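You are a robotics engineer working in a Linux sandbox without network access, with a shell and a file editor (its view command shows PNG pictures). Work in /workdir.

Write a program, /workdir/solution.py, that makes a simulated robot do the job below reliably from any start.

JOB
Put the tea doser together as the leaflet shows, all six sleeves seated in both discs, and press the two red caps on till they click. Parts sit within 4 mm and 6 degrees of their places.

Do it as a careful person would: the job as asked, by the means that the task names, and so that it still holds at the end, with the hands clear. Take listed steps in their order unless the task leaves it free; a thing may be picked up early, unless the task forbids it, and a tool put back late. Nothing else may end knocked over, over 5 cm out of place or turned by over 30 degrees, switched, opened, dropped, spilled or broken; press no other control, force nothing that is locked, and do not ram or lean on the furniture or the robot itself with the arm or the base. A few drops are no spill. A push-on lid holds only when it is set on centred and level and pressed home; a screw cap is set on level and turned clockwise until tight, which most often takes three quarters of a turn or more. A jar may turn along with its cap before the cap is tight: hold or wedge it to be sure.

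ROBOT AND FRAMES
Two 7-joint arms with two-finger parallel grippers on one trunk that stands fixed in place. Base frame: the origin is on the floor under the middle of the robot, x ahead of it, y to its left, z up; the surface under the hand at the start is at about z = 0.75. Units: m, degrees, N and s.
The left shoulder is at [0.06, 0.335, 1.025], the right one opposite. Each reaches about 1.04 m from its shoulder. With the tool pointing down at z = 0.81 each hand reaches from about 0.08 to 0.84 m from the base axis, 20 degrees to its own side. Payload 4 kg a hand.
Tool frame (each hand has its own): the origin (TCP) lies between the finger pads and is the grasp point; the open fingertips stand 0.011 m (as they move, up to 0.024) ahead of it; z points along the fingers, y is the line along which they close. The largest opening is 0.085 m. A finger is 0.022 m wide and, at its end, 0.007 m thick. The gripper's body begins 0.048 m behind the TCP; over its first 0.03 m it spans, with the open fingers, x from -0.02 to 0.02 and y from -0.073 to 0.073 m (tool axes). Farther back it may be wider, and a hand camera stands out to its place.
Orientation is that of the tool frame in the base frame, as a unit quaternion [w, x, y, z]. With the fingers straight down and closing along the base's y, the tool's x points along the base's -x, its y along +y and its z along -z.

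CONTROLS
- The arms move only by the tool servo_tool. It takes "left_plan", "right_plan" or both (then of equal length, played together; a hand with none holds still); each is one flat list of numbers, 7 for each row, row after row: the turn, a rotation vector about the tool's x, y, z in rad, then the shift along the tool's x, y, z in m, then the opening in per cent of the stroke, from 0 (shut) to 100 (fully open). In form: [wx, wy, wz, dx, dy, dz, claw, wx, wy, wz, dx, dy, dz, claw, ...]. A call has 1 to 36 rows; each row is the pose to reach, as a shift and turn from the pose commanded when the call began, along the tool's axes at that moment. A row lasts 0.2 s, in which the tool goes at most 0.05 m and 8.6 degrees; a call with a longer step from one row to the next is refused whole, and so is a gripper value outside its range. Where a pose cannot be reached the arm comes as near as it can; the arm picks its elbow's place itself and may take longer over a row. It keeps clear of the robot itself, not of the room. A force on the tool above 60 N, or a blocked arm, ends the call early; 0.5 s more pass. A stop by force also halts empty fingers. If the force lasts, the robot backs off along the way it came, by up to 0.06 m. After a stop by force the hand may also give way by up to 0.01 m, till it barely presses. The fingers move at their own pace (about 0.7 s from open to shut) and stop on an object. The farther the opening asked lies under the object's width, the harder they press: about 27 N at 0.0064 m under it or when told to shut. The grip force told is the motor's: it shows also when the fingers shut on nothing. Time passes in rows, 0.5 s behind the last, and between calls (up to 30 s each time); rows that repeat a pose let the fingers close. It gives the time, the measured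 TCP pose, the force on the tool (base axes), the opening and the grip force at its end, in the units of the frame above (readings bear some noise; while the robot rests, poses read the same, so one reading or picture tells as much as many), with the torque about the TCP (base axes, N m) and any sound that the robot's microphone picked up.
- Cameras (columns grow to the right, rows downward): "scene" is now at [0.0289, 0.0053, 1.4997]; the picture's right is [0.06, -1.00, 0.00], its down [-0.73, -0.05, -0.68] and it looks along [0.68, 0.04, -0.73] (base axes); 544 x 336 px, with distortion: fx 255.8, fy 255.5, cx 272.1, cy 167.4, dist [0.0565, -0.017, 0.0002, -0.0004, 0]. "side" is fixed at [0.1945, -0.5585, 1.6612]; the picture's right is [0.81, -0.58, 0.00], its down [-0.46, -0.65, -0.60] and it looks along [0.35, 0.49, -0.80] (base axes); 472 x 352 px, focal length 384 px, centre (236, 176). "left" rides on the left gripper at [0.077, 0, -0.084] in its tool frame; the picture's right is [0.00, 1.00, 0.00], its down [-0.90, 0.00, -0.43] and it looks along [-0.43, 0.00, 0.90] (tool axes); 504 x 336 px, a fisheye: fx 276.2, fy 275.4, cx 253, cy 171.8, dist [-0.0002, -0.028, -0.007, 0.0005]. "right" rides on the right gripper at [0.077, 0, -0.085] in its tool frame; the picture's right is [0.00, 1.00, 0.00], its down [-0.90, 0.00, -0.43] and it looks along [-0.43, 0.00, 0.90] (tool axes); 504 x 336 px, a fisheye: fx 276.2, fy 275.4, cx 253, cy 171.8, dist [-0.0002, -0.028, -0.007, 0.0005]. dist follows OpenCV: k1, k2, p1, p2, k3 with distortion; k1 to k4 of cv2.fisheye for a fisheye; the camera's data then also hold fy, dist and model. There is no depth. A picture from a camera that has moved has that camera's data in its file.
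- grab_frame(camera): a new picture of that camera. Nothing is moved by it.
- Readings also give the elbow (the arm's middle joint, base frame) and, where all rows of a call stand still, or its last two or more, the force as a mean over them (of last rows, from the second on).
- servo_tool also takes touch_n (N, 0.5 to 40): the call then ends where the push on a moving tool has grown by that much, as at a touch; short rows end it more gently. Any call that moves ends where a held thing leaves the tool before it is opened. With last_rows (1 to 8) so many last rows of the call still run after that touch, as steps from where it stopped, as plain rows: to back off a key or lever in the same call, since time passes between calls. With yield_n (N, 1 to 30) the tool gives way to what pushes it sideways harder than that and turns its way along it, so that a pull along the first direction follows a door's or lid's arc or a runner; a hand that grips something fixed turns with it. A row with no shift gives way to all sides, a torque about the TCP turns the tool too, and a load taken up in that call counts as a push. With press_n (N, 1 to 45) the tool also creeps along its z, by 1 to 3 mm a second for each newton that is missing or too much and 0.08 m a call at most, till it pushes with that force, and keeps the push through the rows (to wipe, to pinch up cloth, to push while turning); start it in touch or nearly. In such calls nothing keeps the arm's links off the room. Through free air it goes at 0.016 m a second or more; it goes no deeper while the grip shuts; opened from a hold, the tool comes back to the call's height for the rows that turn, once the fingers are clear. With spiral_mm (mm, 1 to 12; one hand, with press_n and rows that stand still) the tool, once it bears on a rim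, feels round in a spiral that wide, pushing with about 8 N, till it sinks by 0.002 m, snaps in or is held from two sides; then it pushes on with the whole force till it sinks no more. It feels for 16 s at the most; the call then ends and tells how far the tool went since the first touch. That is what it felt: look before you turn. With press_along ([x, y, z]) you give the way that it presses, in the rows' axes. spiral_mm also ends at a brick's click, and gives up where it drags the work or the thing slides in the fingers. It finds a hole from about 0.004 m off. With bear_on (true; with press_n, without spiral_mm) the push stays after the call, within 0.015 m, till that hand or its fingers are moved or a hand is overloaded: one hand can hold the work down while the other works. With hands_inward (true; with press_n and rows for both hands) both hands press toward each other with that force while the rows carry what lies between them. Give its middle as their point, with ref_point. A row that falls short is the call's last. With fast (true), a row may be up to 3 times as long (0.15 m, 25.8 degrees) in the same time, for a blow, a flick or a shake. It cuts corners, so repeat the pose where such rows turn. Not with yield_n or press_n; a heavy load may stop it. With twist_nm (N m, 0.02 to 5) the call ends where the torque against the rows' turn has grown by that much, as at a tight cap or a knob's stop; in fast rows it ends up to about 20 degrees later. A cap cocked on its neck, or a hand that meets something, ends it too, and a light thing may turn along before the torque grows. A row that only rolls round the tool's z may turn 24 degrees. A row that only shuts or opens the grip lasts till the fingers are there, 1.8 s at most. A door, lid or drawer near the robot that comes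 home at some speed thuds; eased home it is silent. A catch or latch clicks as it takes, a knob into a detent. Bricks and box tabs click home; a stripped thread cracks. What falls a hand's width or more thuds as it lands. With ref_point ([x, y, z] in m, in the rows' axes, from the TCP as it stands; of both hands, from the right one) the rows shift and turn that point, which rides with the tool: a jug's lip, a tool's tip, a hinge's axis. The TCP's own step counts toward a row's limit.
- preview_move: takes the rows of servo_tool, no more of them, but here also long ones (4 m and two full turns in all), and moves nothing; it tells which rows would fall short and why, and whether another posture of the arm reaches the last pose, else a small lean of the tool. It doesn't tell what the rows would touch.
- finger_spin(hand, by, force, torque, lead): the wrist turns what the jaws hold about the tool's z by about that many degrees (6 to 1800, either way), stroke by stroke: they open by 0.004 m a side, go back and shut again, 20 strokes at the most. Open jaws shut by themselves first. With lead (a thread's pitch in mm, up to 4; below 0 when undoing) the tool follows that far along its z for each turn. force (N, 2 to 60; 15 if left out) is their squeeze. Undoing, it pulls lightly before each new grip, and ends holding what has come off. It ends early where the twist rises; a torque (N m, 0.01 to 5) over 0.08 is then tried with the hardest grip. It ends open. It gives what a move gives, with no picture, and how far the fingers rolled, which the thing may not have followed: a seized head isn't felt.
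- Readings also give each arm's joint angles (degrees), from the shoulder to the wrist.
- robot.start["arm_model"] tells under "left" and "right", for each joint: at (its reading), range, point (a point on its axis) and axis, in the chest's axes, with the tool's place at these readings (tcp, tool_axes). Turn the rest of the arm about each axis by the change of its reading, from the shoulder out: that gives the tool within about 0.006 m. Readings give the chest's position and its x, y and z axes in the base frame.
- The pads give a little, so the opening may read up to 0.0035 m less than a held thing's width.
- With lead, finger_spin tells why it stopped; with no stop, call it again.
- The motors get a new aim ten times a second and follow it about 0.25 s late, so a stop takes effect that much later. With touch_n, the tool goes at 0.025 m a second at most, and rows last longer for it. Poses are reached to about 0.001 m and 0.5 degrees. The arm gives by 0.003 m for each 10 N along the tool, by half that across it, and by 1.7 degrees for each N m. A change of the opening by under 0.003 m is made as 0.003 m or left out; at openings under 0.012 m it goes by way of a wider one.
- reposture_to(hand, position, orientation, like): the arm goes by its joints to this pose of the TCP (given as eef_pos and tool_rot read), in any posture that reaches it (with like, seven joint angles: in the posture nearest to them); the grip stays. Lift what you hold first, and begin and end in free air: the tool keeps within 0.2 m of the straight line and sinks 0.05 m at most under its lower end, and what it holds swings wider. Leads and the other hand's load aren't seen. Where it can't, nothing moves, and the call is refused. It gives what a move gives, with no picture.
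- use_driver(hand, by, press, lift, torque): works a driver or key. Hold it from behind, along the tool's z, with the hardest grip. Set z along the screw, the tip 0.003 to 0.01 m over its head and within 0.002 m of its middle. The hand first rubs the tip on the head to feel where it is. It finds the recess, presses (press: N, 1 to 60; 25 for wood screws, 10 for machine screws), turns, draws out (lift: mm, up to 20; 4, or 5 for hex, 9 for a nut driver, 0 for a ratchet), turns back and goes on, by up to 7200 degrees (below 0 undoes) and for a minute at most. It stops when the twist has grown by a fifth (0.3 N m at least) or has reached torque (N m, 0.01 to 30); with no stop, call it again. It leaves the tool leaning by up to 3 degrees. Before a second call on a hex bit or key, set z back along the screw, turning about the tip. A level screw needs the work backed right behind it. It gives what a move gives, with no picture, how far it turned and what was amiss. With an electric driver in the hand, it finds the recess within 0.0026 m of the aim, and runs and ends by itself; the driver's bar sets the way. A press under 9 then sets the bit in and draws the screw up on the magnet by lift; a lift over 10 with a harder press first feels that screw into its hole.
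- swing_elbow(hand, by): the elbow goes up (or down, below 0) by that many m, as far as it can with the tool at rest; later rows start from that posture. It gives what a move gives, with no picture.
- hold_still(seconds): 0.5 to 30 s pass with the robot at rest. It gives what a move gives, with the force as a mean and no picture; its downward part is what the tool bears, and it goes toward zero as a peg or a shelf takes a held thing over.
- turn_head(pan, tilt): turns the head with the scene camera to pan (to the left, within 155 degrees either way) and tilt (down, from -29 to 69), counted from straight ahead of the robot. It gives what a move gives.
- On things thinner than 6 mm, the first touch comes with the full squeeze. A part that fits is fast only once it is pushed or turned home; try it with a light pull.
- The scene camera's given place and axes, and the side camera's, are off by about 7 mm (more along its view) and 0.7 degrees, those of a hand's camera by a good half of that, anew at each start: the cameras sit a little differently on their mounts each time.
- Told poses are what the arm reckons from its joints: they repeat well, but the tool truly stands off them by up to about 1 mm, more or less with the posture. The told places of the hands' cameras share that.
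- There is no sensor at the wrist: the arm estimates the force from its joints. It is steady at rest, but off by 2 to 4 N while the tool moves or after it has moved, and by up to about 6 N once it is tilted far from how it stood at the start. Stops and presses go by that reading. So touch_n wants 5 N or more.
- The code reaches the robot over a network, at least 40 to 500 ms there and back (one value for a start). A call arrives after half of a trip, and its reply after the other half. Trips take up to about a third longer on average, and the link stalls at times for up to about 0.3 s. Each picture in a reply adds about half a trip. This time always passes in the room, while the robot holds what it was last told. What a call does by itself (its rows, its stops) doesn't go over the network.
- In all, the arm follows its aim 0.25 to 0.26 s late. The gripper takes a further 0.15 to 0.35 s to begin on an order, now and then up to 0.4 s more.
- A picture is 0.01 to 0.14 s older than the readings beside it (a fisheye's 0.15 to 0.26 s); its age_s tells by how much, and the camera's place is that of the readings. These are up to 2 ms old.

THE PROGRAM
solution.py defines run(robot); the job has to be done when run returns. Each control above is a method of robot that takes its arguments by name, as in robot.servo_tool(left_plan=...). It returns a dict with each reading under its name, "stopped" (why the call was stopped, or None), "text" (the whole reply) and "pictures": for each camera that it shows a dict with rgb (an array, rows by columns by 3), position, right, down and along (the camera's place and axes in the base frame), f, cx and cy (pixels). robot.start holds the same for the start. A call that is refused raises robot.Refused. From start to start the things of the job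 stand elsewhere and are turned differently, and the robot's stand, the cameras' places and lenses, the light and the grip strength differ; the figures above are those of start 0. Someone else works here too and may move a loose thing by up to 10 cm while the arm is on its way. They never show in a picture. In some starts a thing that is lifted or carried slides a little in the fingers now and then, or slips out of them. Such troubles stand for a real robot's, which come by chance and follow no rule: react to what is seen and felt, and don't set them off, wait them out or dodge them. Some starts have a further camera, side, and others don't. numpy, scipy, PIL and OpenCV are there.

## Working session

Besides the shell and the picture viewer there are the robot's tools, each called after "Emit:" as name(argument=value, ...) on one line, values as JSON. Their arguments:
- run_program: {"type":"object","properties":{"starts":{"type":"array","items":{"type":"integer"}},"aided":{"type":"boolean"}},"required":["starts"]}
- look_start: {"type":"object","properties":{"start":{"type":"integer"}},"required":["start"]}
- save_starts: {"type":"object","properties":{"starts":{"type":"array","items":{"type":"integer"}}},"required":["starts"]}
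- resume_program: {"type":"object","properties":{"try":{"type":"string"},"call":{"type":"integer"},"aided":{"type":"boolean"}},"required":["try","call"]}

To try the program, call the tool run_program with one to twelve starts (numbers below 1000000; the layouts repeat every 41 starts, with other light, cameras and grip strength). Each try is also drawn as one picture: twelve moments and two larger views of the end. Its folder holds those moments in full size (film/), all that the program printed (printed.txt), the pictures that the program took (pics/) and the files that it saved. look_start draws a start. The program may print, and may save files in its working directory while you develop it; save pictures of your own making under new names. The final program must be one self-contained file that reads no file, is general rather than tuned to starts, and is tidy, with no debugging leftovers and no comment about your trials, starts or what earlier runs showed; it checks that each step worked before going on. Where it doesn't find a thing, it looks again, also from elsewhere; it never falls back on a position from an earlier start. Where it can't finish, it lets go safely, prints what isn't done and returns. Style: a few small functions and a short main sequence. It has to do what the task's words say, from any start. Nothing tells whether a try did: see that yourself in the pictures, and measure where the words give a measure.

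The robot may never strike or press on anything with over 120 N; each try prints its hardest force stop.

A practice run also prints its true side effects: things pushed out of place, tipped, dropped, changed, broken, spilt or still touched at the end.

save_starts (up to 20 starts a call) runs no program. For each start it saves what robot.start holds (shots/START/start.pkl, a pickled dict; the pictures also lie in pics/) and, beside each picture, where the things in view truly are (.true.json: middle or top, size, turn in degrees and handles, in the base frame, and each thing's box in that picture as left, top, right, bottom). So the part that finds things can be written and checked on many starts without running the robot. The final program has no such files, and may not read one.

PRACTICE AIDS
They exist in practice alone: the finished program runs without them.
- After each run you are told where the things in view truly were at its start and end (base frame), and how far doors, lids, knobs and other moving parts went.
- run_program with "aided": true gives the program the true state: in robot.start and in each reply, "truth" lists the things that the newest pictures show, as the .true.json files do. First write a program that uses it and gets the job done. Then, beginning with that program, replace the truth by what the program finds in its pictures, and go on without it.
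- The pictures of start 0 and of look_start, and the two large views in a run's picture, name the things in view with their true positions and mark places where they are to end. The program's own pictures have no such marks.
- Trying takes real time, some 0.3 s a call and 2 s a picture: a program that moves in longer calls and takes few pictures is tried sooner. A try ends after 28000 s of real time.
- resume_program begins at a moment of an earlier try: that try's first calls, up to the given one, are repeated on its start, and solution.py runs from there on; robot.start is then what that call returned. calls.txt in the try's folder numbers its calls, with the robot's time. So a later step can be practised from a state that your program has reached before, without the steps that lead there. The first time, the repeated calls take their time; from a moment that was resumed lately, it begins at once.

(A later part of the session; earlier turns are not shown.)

```bash
cd /workdir && cat build.sh && wc -l src/* && cat src/a_model.py
```

```text
#!/bin/bash
# build.sh dev | final
cd /workdir
if [ "$1" = final ]; then cat src/[a-y]_*.py | grep -v '#DBG' > solution.py; else cat src/[a-y]_*.py src/z_dev.py > solution.py; fi
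python -m py_compile solution.py && wc -l solution.py
  170 src/a_model.py
  218 src/b_vision.py
  109 src/c_arm.py
   76 src/d_plan.py
  333 src/e_job.py
   34 src/z_dev.py
  940 total
"""Puts the tea doser together. Lengths are in mm, angles in degrees, poses are 4x4 matrices."""
from dataclasses import dataclass, field

import cv2
import numpy as np
from scipy.spatial.transform import Rotation

TABLE, TRAY = 750.0, 754.0
UP = np.array([0.0, 0.0, 1.0])


# ---------------------------------------------------------------- poses

def pose(at=(0, 0, 0), turn=(0, 0, 0)):
    T = np.eye(4)
    T[:3, :3] = Rotation.from_rotvec(np.radians(turn)).as_matrix()
    T[:3, 3] = at
    return T


def spot(x, y, z, yaw=0):
    return pose((x, y, z), (0, 0, yaw))


def inv(T):
    return np.linalg.inv(T)


def apply(T, points):
    return points @ T[:3, :3].T + T[:3, 3]


def change(A, B):
    """Shift and turn that lead from pose A to pose B, in A's axes."""
    D = inv(A) @ B
    return np.r_[D[:3, 3], np.degrees(Rotation.from_matrix(D[:3, :3]).as_rotvec())]


def yaw_of(T):
    return np.degrees(np.arctan2(T[1, 0], T[0, 0]))


def lean_of(T):
    return np.degrees(np.arccos(min(T[2, 2], 1)))


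def wrap(angle, period=360):
    return (angle + period / 2) % period - period / 2


def norm(v):
    return np.linalg.norm(v, axis=-1)


# ---------------------------------------------------------------- the parts

@dataclass(eq=False)
class Kind:
    """Shape and look of a part, with its origin in the middle of its foot."""
    name: str
    drums: list                 # upright cylinders: x, y, radius, bottom, top
    rims: list                  # further circular edges: x, y, radius, height
    key: tuple                  # the circle to search for: radius, height
    colour: tuple               # its usual colour, and the distance from the axis where it shows
    boxes: list = field(default_factory=list)       # x0, x1, y0, y1, z0, z1
    period: float = 0           # the turn after which it looks the same; 0 if round
    width: float = 0            # between the pads
    grip_z: float = 0           # height of the pads' middle
    extras: list = field(default_factory=list)      # boxes that only count as obstacles
    lines: list = field(default_factory=list)       # further straight edges, by their ends


SIX = [(42 * np.cos(a), 42 * np.sin(a)) for a in np.radians(np.arange(0, 360, 60))]
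POST_X, RING_X, HOPPER_X, PIN_TOP = -84, 101, -42, 187

STAND = Kind("stand",
             [(0, 0, 18, 11, 88), (0, 0, 64, 88.5, 94), (0, 0, 6, 94, 167), (0, 0, 4, 167, 186),
              (POST_X, 0, 10, 11, 121.5), (POST_X, 0, 4, 121.5, 186), (RING_X, 0, 28.4, 11, 14)],
             [(42, 0, 10, 94), (RING_X, 0, 23.6, 14)], (64, 94), ((165, 165, 167), 25),
             [(-104.5, 135.5, -60, 60, 0, 11.5)], 360, 12, 155, [(58, 76, -12, 12, 56, 76)])
BEAKER = Kind("beaker", [(0, 0, 23, 0, 48)], [(0, 0, 20, 48)], (21.5, 48), ((205, 203, 205), 21.5),
              width=46, grip_z=47)
CUP = Kind("cup disc", [(0, 0, 62, 0, 9.5), (0, 0, 12.8, 9.5, 30)],
           [(0, 0, 6.3, 30)] + [(x, y, 13.5, 9.5) for x, y in SIX], (62, 9.5), ((235, 232, 228), 58),
           period=60, width=26, grip_z=29)
SLEEVE = Kind("sleeve", [(0, 0, 12.8, 0, 40)], [(0, 0, 10, 40)], (11.5, 40), ((125, 115, 55), 11.5),
              width=26, grip_z=39)
COVER = Kind("cover disc", [(0, 0, 62, 0, 9.5), (0, 0, 13, 9.5, 28)],
             [(0, 0, 6.3, 28)] + [(x, y, 10.1, 9.5) for x, y in SIX], (62, 9.5), ((68, 118, 187), 57),
             period=60, width=26, grip_z=29)
SPACER = Kind("spacer", [(0, 0, 10, 0, 46)], [(0, 0, 5, 46)], (10, 46), ((85, 86, 88), 7.5),
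              width=20, grip_z=41)
BRIDGE = Kind("bridge", [], [(0, 0, 14, 8), (-42, 0, 4.6, 8), (42, 0, 4.6, 8)], (14, 8), ((82, 125, 105), 17.5),
              [(-56, 56, -21, 21, 0, 8)], 180, 42, 7)
CAP = Kind("cap", [(0, 0, 10, 0, 14.7)], [], (10, 14.7), ((235, 100, 97), 5), width=20, grip_z=19)
HOPPER = Kind("hopper", [(0, 0, 40, 78, 97.5)], [(0, 0, 37, 97.5)], (38.5, 97.5), ((180, 174, 155), 28),
              width=80, grip_z=90)
LID = Kind("lid", [(0, 0, 41, 7, 10), (0, 0, 8.8, 10, 26.5)], [], (41, 10), ((82, 83, 85), 30),
           width=18, grip_z=29)
FINGERTIPS = Kind("open fingertips", [], [], (), (), lines=[
    np.array(ends) * (1, side, 1) for side in (-1, 1) for ends in (
        [(11, 44.4, -26), (11, 44.4, 9)], [(11, 49.6, -26), (11, 49.6, 9)], [(11, 44.4, 9), (11, 49.6, 9)],
        [(11, 44.4, -26), (11, 49.6, -26)], [(-10.3, 42.6, -26), (-10.3, 42.6, 9)], [(-9, 42.6, 11), (9, 42.6, 11)])])


@dataclass(eq=False)
class Thing:
    kind: Kind
    pose: np.ndarray


def circle(x, y, radius, z):
    a = np.linspace(0, 2 * np.pi, int(20 + radius), endpoint=False)
    out = np.c_[np.cos(a), np.sin(a), 0 * a]
    return out * radius + (x, y, z), np.cross(UP, out)


def line(a, b):
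    a, b = np.array(a, float), np.array(b, float)
    n = int(3 + norm(b - a) / 6)
    return np.linspace(a, b, n + 2)[1:-1], np.tile((b - a) / norm(b - a), (n, 1))


def outline(kind, eye):
    """Points on the part's edges as seen from the eye, and the edges' directions there."""
    edges = [circle(*rim) for rim in kind.rims] + [line(*ends) for ends in kind.lines]
    for x, y, radius, bottom, top in kind.drums:
        edges += [circle(x, y, radius, bottom), circle(x, y, radius, top)]
        away = eye[:2] - (x, y)
        if norm(away) > radius and top - bottom > 12:
            for side in (-1, 1):
                a = np.arctan2(away[1], away[0]) + side * np.arccos(radius / norm(away))
                at = (x + radius * np.cos(a), y + radius * np.sin(a))
                edges.append(line((*at, bottom), (*at, top)))
    for x0, x1, y0, y1, bottom, top in kind.boxes:
        corners = [(x0, y0), (x1, y0), (x1, y1), (x0, y1)]
        edges += [line((*corners[i - 1], z), (*corners[i], z)) for i in range(4) for z in (bottom, top)]
    return np.vstack([e[0] for e in edges]), np.vstack([e[1] for e in edges])


def hidden(drums, boxes, points, eye, grow):
    """Which points the solids, grown by so much, hide from the eye."""
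    ray = eye - points + 1e-9
    result = np.zeros(len(points), bool)
    for x, y, radius, bottom, top in drums:
        span = np.sort(([bottom - grow, top + grow] - points[:, 2:]) / ray[:, 2:]).clip(0, 1)
        off = points[:, :2] - (x, y)
        nearest = (-(off * ray[:, :2]).sum(1) / (ray[:, :2] ** 2).sum(1)).clip(*span.T)
        result |= (span[:, 1] > span[:, 0]) & (norm(off + nearest[:, None] * ray[:, :2]) < radius + grow)
    for box in np.array(boxes, float):
        a, b = (box[0::2] - grow - points) / ray, (box[1::2] + grow - points) / ray
        result |= np.minimum(a, b).max(1).clip(0) < np.maximum(a, b).min(1).clip(None, 1)
    return result


def tip_ahead(opening):
    """How far the fingertips stand ahead of the TCP."""
    return np.sqrt(57.15 ** 2 - (opening / 2 - 5.45) ** 2) - 32.5


def hand_boxes(opening):
    """Fingers, links, body, wrist and cameras in the tool frame."""
    t, y = tip_ahead(opening), opening / 2
    half = [(-11, 11, y, y + 7, t - 20, t), (-11, 11, y, y + 13, t - 38, t - 20),
            (-16, 16, y, y + 31, t - 58, t - 35), (-20, 20, min(y, y / 2 + 3), y + 14, -50, t - 38),
            (-14, 14, 0, min(74, y + 54), -95, t - 56), (-20, 20, 0, 44, -100, -48),
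            (-38, 38, 0, 43, -150, -92), (-46, 46, 0, 46, -350, -140),
            (0, 80, 0, 48, -200, -150), (60, 100, 0, 20, -110, -74)]
    return np.array([box for x0, x1, y0, y1, z0, z1 in half
                     for box in ((x0, x1, y0, y1, z0, z1), (x0, x1, -y1, -y0, z0, z1))], float)
```

```bash
cd /workdir && cat src/b_vision.py
```

```text
# ---------------------------------------------------------------- seeing

VERBOSE = False  #DBG
# How loosely a pose is known beforehand, as shifts and turns in its own axes.
STANDING = np.array([30, 30, 0.8, 0.25, 0.25, 10])
ROUGH = np.array([30, 30, 4, 0.7, 0.7, 10])
HELD = np.array([3, 3, 1.5, 1, 1, 2])
CELL = 1.5


class View:
    """A hand camera's picture. `mount` corrects the camera's told place and is shared by the hand's views."""

    def __init__(self, picture, mount, tool, opening):
        self.lens, self.mount, self.tool, self.opening = picture, mount, tool, opening
        self.image = cv2.GaussianBlur(picture["rgb"].astype(np.float32), (0, 0), 0.7)
        self.told = pose(1000 * np.array(picture["position"]))
        axes = np.array([picture[k] for k in ("right", "down", "along")]).T
        self.told[:3, :3] = Rotation.from_matrix(axes).as_matrix()

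    @property
    def camera(self):
        return self.told @ self.mount

    def project(self, points):
        p, lens = apply(inv(self.camera), points), self.lens
        radius = norm(p[..., :2]) + 1e-9
        angle = np.arctan2(radius, p[..., 2]).clip(0, 1.4)
        bent = angle * np.polyval([*lens["dist"][::-1], 1], angle ** 2)
        return p[..., :2] * (bent / radius)[..., None] * (lens["f"], lens["fy"]) + (lens["cx"], lens["cy"])

    def sample(self, pixels):
        pixels = pixels.astype(np.float32)
        return cv2.remap(self.image, pixels, None, cv2.INTER_LINEAR, borderMode=cv2.BORDER_REPLICATE)

    def shows(self, points, things=(), own=None):
        """Which points lie in the picture and are hidden neither by the hand nor by the things."""
        pixels, eye = self.project(points), self.camera[:3, 3]
        size = np.array(self.image.shape[1::-1])
        seen = (np.abs(pixels - size / 2) < size / 2 - 5).all(1) & (norm(pixels - size / 2) < 0.54 * size[0])
        if not (own and own.kind is FINGERTIPS):
            to_tool = inv(self.tool)
            seen &= ~hidden([], hand_boxes(self.opening)[:6], apply(to_tool, points), apply(to_tool, eye), 0.5)
        for thing in things:
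            to_thing = inv(thing.pose)
            seen &= ~hidden(thing.kind.drums, thing.kind.boxes, apply(to_thing, points), apply(to_thing, eye),
                            -0.2 if thing is own else 1)
        return seen


class Edges:
    """The picture's edge strength across a thing's outline, and how the outline moves with the thing."""
    STEP = 0.25

    def __init__(self, view, thing, others, reach):
        points, along = outline(thing.kind, apply(inv(thing.pose), view.camera[:3, 3]))
        points, along = apply(thing.pose, points), along @ thing.pose[:3, :3].T
        seen = view.shows(points, [thing] + [t for t in others if t is not thing], thing)
        self.points, along, self.count = points[seen], along[seen], int(seen.sum())
        if not self.count:
            return
        pixels = view.project(self.points)
        slopes = np.stack([view.project(self.points + 0.1 * e) - pixels for e in np.eye(3)], -1) / 0.1
        tangent = np.einsum("nij,nj->ni", slopes, along)
        tangent /= norm(tangent)[:, None] + 1e-9
        normal = tangent[:, ::-1] * (1, -1)
        self.pull = np.einsum("ni,nij->nj", normal, slopes)
        steps = np.arange(-reach - 0.75, reach + 0.76, self.STEP)
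        across = pixels[:, None] + steps[:, None] * normal[:, None]
        left, middle, right = (view.sample(across + k * tangent[:, None]) for k in (-1, 0, 1))
        mean = (left + middle + right) / 3
        self.steps = steps[3:-3]
        self.strength = norm(mean[:, 6:] - mean[:, :-6])
        self.askew = 0.75 * norm(right - left)[:, 3:-3]

    def rates(self, T):
        """Pixels across the edge for each mm and degree by which the frame T moves the points."""
        R = T[:3, :3]
        return np.c_[self.pull @ R, np.radians(np.cross(self.points - T[:3, 3], self.pull)) @ R]

    def support(self, offsets):
        """Mean edge evidence for each row of offsets of the outline, in pixels."""
        clean = (self.strength - self.askew).clip(0)
        index = np.rint((offsets - self.steps[0]) / self.STEP).astype(int).clip(0, len(self.steps) - 1)
        return (clean / (clean + 20))[np.arange(self.count), index].mean(-1)

    def nearest(self):
        """Offset and weight of the likeliest edge at each point."""
        s, rows = self.strength, np.arange(self.count)
        peaks = np.zeros_like(s)
        peaks[:, 1:-1] = (s - self.askew).clip(0)[:, 1:-1] * (s[:, 1:-1] >= s[:, :-2]) * (s[:, 1:-1] > s[:, 2:])
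        peaks /= peaks + 20
        i = (peaks * np.exp(-(self.steps / self.steps[-1]) ** 2)).argmax(1).clip(1, s.shape[1] - 2)
        a, b, c = s[rows, i - 1], s[rows, i], s[rows, i + 1]
        between = ((a - c) / np.minimum(a - 2 * b + c, -1e-6)).clip(-1, 1) * self.STEP / 2
        return self.steps[i] + between, peaks[rows, i]


def snap(view, thing, others, ranges):
    """Moves the thing to where its outline finds most edges, within ranges in its own axes; returns the support."""
    edges = Edges(view, thing, others, 24)
    if edges.count < 12:
        return 0
    count = 25 if np.count_nonzero(ranges) < 3 else 13
    moves = np.stack(np.meshgrid(*[np.linspace(-r, r, count if r else 1) for r in ranges]), -1).reshape(-1, 6)
    support = edges.support(moves @ edges.rates(thing.pose).T) - 0.02 * norm(moves / np.maximum(ranges, 1e-9)) ** 2
    thing.pose = thing.pose @ pose(*moves[support.argmax()].reshape(2, 3))
    return support.max()


def fit(views, things, others=(), spread=STANDING, expected=None, mount=None, reaches=(4, 3, 2, 2)):
    """Fits the things' poses, and the camera mount if given, to the edges in the views.

    Each pose is drawn toward the expected one within the spread. Returns for each thing
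    the share of its visible outline that lies on an edge."""
    expected = expected or [thing.pose.copy() for thing in things]
    size = 6 * len(things) + 6
    stiffness = np.r_[np.tile(spread, len(things)), [3, 3, 3, 0.3, 0.3, 0.3] if mount is not None else [1e-4] * 6] ** -2.0
    for reach in reaches:
        rates, offsets, weights, owners = [np.zeros((0, size))], [[]], [[]], [[]]
        for view in views:
            for k, thing in enumerate(things):
                edges = Edges(view, thing, [*things, *others], reach)
                if edges.count:
                    rate = np.zeros((edges.count, size))
                    rate[:, 6 * k:6 * k + 6], rate[:, -6:] = edges.rates(thing.pose), -edges.rates(view.camera)
                    for pile, values in zip((rates, offsets, weights, owners), (rate, *edges.nearest(), [k] * edges.count)):
                        pile.append(values)
        rates, offsets, weights, owners = (np.concatenate(pile) for pile in (rates, offsets, weights, owners))
        prior = np.concatenate([change(t.pose, e) for t, e in zip(things, expected)]
                               + [np.zeros(6) if mount is None else change(mount, np.eye(4))])
        step = np.zeros(size)
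        for _ in range(8):
            w = weights / (1 + ((offsets - rates @ step) / (0.35 * reach)) ** 2) ** 2
            step = np.linalg.solve(rates.T @ (rates * w[:, None]) + np.diag(stiffness),
                                   rates.T @ (w * offsets) + stiffness * prior)
        for k, thing in enumerate(things):
            thing.pose = thing.pose @ pose(*step[6 * k:6 * k + 6].reshape(2, 3))
        if mount is not None:
            mount[:] = mount @ pose(*step[-6:].reshape(2, 3))
    found = (np.abs(offsets - rates @ step) < 1) & (weights > 0.25)
    return [found[owners == k].sum() / max((owners == k).sum(), 25) for k in range(len(things))]


def calibrate(views, marks):
    """Corrects the camera's mount: its turn from marks seen from several sides, its shift from the open fingers."""
    mount = views[0].mount
    fit(views, marks, mount=mount, reaches=(10, 8, 6, 4, 3, 2, 2))
    shifts = []
    for view in views:
        tips = Thing(FINGERTIPS, view.tool)
        snap(view, tips, [], (4, 4, 4, 0, 0, 0))
        fit([view], [tips], spread=np.array([9, 9, 9, 0.1, 0.1, 0.1]))
        shifts.append((view.tool - tips.pose)[:3, 3] @ view.camera[:3, :3])
    mount[:] = mount @ pose(np.median(shifts, 0))
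    say("   mount", change(np.eye(4), mount).round(2), "fingers", np.median(shifts, 0), np.std(shifts, 0))  #DBG


def colour_match(rgb, usual):
    """1 where a colour is the usual one, falling toward 0 with the difference in hue and brightness."""
    ratio = np.log((rgb + 15) / (np.array(usual) + 15.0))
    light = ratio.mean(-1)
    return 1 / (1 + (norm(ratio - light[..., None]) / 0.22) ** 2 + (light / 0.5) ** 2)


def circle_scores(view, kind, level, grid):
    """How well each place of a level grid shows the kind's circle and colour."""
    pixels = view.project(np.dstack([*grid, 0 * grid[0] + level + kind.key[1]]))
    inside = ((pixels > 0) & (pixels < view.image.shape[1::-1])).all(2)
    flat = view.sample(pixels)
    gx, gy = np.gradient(flat, axis=(0, 1))
    oriented = ((gx + 1j * gy) ** 2).sum(2) * inside
    oriented /= np.abs(oriented) + 100
    half = int(max(kind.key[0], kind.colour[1]) / CELL) + 4
    u, v = np.mgrid[-half:half + 1, -half:half + 1] * CELL
    rim, band = (np.exp(-((np.hypot(u, v) - r) / w) ** 2) for r, w in ((kind.key[0], 2), (kind.colour[1], 1.2)))
    rim = rim * np.exp(2j * np.arctan2(v, u)) / rim.sum()
    score = cv2.filter2D(oriented.real, -1, rim.real) + cv2.filter2D(oriented.imag, -1, rim.imag)
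    return score.clip(0) * colour_match(cv2.filter2D(flat, -1, band / band.sum()).clip(0), kind.colour[0]) * inside


def circles(views, kind, level):
    """Places at which a part of the kind may stand on that level, best first."""
    grid = np.mgrid[300:1000:CELL, -700:700:CELL]
    score = np.mean([circle_scores(view, kind, level, grid) for view in views], 0)
    peaks = np.argwhere((score == cv2.dilate(score, np.ones((15, 15)))) & (score > 0.1))
    return sorted(((score[i, j], *grid[:, i, j]) for i, j in peaks), reverse=True)


def settle(view, thing, others, reach=5):
    """Refines the pose of a thing that stands within reach of where it is believed; returns the fit's quality."""
    snap(view, thing, others, (reach, reach, 0, 0, 0, reach / 2 if thing.kind.period else 0))
    return fit([view], [thing], others)[0]


def overlaps(thing, others):
    """Whether the thing would stand where one of the others does."""
    return any(hidden(t.kind.drums, t.kind.boxes, apply(inv(t.pose), thing.pose[None, :3, 3] - UP * 20),
                      apply(inv(t.pose), thing.pose[:3, 3] + UP * 100), 3)[0] for t in others)


def find(views, kind, level, others=(), count=1, top=None):
    """Up to count things of the kind that stand on that level. `top` is a part that covers its search circle."""
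    places = circles(views, *((top.kind, top.pose[2, 3]) if top else (kind, level)))
    places = [p for p in places if not overlaps(Thing(kind, spot(*p[1:], level)), others)]
    found = []
    for score, x, y in places[:count + 3]:
        around = [*others, Thing(top.kind, spot(x, y, top.pose[2, 3]))] if top else others
        view = min(views, key=lambda v: norm(v.project(np.array([x, y, level])) - (250, 140)))
        turned = [Thing(kind, spot(x, y, level, yaw)) for yaw in range(0, kind.period or 1, 10)]
        thing = max(turned, key=lambda t: snap(view, t, around, (3, 3, 0, 0, 0, 6 if kind.period else 0)))
        quality = fit(views, [thing], around, ROUGH, reaches=(6, 4, 3, 2, 2))[0]
        say("   cand", kind.name, thing.pose[:3, 3].round(), round(score, 2), round(quality, 2)) if VERBOSE else 0  #DBG
        if quality > 0.52:
            found.append((score * quality ** 2, Thing(kind, spot(*thing.pose[:2, 3], level, yaw_of(thing.pose)))))
    return [thing for _, thing in sorted(found, key=lambda f: -f[0])[:count]]
```

```bash
cd /workdir && cat src/c_arm.py src/d_plan.py
```

```text
# ---------------------------------------------------------------- moving

STROKE = 85.3
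POSTURE = [-10, 17, -34, 89, 22, 55, -30]       # elbow up, wrist in the middle of its range


class Trouble(Exception):
    """Something did not go as planned."""


def aimed(at, heading, tilt):
    """A tool pose with the fingers tilted from straight down toward the heading and the camera on top."""
    return spot(*at, heading) @ pose(turn=(0, -tilt, 0)) @ pose(turn=(180, 0, 0))


def watching(point, height, heading, tilt):
    """A tool pose from which the camera looks at the point from that high above it."""
    T = aimed(point, heading, tilt)
    axis = T[:3, :3] @ (-0.43, 0, 0.9)
    return moved(T, axis * height / axis[2] - T[:3, :3] @ (77, 0, -84))


def moved(T, shift):
    return pose(shift) @ T


def at_height(T, z):
    return moved(T, UP * (z - T[2, 3]))


class Arm:
    """One arm with its gripper and camera. `aim` is the commanded pose of the tool, `tool` the measured one."""

    def __init__(self, robot, side):
        self.robot, self.side = robot, side
        self.outward = 1 if side == "left" else -1
        self.shoulder = np.array([60, 335 * self.outward, 1025])
        self.parking = aimed((470, 460 * self.outward, 1070), 0, 25)
        self.mount, self.calibrated = np.eye(4), False
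        self.load, self.hold, self.taken_from = None, None, None     # the held part and its pose in the tool frame
        self.asked = STROKE
        self.read(robot.start)
        self.aim = self.tool

    def read(self, reply):
        w, x, y, z = reply[self.side + "_tool_rot"]
        self.tool = pose(1000 * np.array(reply[self.side + "_eef_pos"]))
        self.tool[:3, :3] = Rotation.from_quat([x, y, z, w]).as_matrix()
        self.opening = 1000 * reply[self.side + "_opening"]
        self.force = np.array(reply[self.side + "_force"])
        self.text = reply["text"]

    def grips(self, kind):
        return abs(self.opening + 1 - kind.width) < 3.5

    def servo(self, poses, **options):
        """Plays one row for each pose, in as many calls as it takes; returns why it stopped, if it did."""
        for first in range(0, len(poses), 36):
            steps = [change(self.aim, T) for T in poses[first:first + 36]]
            rows = [[*np.radians(s[3:]), *s[:3] / 1000, 100 * self.asked / STROKE] for s in steps]
            reply = self.robot.servo_tool(**{self.side + "_plan": np.ravel(rows).tolist()}, **options)
            self.read(reply)
            self.aim = self.aim @ pose(*steps[-1].reshape(2, 3))
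            say("      servo", self.side, len(steps), options, "at", self.tool[:3, 3].round(1), "miss", change(self.aim, self.tool).round(1), "F", self.force, "open", round(self.opening, 1), short(reply["stopped"]), extra(reply))  #DBG
            if reply["stopped"]:
                self.aim = self.tool
                return reply["stopped"]
        return None

    def go(self, *targets):
        """Moves through free air, along straight lines."""
        rows = [self.aim]
        for target in targets:
            last, way = rows[-1], change(rows[-1], target)
            n = int(np.ceil(max(norm(way[:3]) / 35, norm(way[3:]) / 7) - 0.01))
            rows += [last @ pose(*(way * k / n).reshape(2, 3)) for k in range(1, n + 1)] + [target] * (n > 0)
        stopped = self.servo(rows[1:] + rows[-1:])
        miss = change(self.aim, self.tool)
        self.aim = self.aim @ pose(*(miss * (0.25 if norm(miss[:3]) < 1.5 else 1)).reshape(2, 3))
        if stopped or norm(miss[:3]) > 8:
            raise Trouble(f"the {self.side} arm was held up: {stopped or 'it fell short'}")

    def travel(self, target, level):
        """Goes up to the level, across and down; a wide turn is made by way of straight ahead."""
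        level = max(level, min(target[2, 3], self.aim[2, 3]))
        start, end = at_height(self.aim, max(level, self.aim[2, 3])), at_height(target, max(level, target[2, 3]))
        middle = aimed((start + end)[:3, 3] / 2, (yaw_of(start) + yaw_of(end)) / 2, 25)
        self.go(start, *[middle] * (abs(yaw_of(start) - yaw_of(end)) > 150), end, target)

    def feel(self, shift, force, step):
        """Moves slowly by the shift, step mm a row; returns whether it met that force on the way."""
        n = int(norm(shift) / step) + 1
        return bool(self.servo([moved(self.aim, shift * k / n) for k in range(1, n + 1)], touch_n=force))

    def fingers(self, opening):
        self.asked = min(opening, STROKE)
        self.servo([self.aim] * 4)

    def unfold(self):
        x, y, z, w = Rotation.from_matrix(self.parking[:3, :3]).as_quat().tolist()
        self.read(self.robot.reposture_to(hand=self.side, position=(self.parking[:3, 3] / 1000).tolist(),
                                          orientation=[w, x, y, z], like=POSTURE))
        self.aim = self.tool

    def look(self):
        picture = self.robot.grab_frame(camera=self.side)["pictures"][self.side]
        return View(picture, self.mount, self.tool, self.opening)


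# ---------------------------------------------------------------- choosing grips

HEADINGS, TILTS = np.arange(0, 360, 5), np.arange(10, 61, 5)
ATTITUDES = np.array([[aimed((0, 0, 0), heading, tilt) for tilt in TILTS] for heading in HEADINGS])
WIDE, NARROW = 6, 3             # the gap at each finger when taking and when letting go
REACH, WRIST = 722, 309.5       # from the shoulder to the wrist, and from there to the TCP


def grips(kind):
    """All the tool poses that hold the part, in its frame, by heading and tilt."""
    return pose(UP * kind.grip_z) @ ATTITUDES @ pose((0, 0, 12 - tip_ahead(kind.width)))


def cloud(things, lowest):
    """Points on the things' tops and on their sides drawn down to a level, since the hand comes from above."""
    points = [np.zeros((0, 3))]
    for thing in things:
        tops = [np.vstack([circle(x, y, r, top)[0][::1 + (r < 15)] for r in np.arange(radius, 0, -12)])
                for x, y, radius, _, top in thing.kind.drums]
        tops += [np.mgrid[x0:x1 + 1:6, y0:y1 + 1:6, top:top + 1].reshape(3, -1).T
                 for x0, x1, y0, y1, _, top in thing.kind.boxes + thing.kind.extras]
        for top in tops:
            top = apply(thing.pose, top)
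            points += [top - UP * drop for drop in np.arange(0, min(top[0, 2] - lowest, 100), 6)]
    points = np.vstack(points)
    return points[np.unique(np.rint(points / 2.5), axis=0, return_index=True)[1]]


def clearance(tool, opening, points):
    """The hand's least distance from the points."""
    local = apply(inv(tool), points)
    boxes = hand_boxes(opening)[0::2]
    local[:, 1] = np.abs(local[:, 1])
    gaps = np.maximum(boxes[:, 0::2] - local[:, None], local[:, None] - boxes[:, 1::2])
    return norm(gaps.clip(0)).min(initial=99)


def stretch(arm, tools):
    """The distance from the shoulder to the wrist."""
    return norm(tools[..., :3, 3] - WRIST * tools[..., :3, 2] - arm.shoulder)


def reach_costs(arm, tools, hover, reach=REACH):
    """How hard each tool pose is for the arm, also at the hover height above it; infinite where it is out of reach."""
    raised = tools.copy()
    raised[..., 2, 3] = hover
    far, near = np.maximum(stretch(arm, tools), stretch(arm, raised)), stretch(arm, tools)
    outward = tools[..., :2, 3] - arm.shoulder[:2]
    aside = np.abs(wrap(np.degrees(np.arctan2(tools[..., 1, 0], tools[..., 0, 0])
                                   - np.arctan2(outward[..., 1], outward[..., 0]))))
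    cost = ((far - 640).clip(0) / 70) ** 2 + ((400 - near).clip(0) / 50) ** 2 + (aside / 80) ** 2
    return np.where((far > reach) | (near < 300) | (aside > 115), np.inf, cost)


def room_costs(kind, place, things, gap):
    """How tight each grip on the part at this place is, with the fingers so far off it; infinite where they touch."""
    tools = place @ grips(kind)
    points = cloud(things, place[2, 3] + kind.grip_z - 20)
    points = points[norm(points - tools[0, 0, :3, 3]) < 220]
    opening = min(kind.width + 2 * gap, STROKE)
    room = np.array([[clearance(tool, opening, points) for tool in row] for row in tools])
    usable = (room > 1.8) & ((HEADINGS[:, None] % 180 == 0) | (kind is not BRIDGE))
    return np.where(usable, 8 / room.clip(1, 12), np.inf) + ((TILTS - 25) / 30) ** 2


def choose(kind, here, there):
    """The cheapest pair of grips, at the part's two places, that differ only by a turn that leaves it alike."""
    steps = (kind.period or 5) // 5
    here, there = (costs.reshape(-1, steps, len(TILTS)) for costs in (here, there))
    total = here.min(0) + there.min(0)
    if np.isinf(total.min()):
        raise Trouble(f"there is no way to handle the {kind.name}")
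    heading, tilt = np.unravel_index(total.argmin(), total.shape)
    return [grips(kind)[costs[:, heading, tilt].argmin() * steps + heading, tilt] for costs in (here, there)]
```

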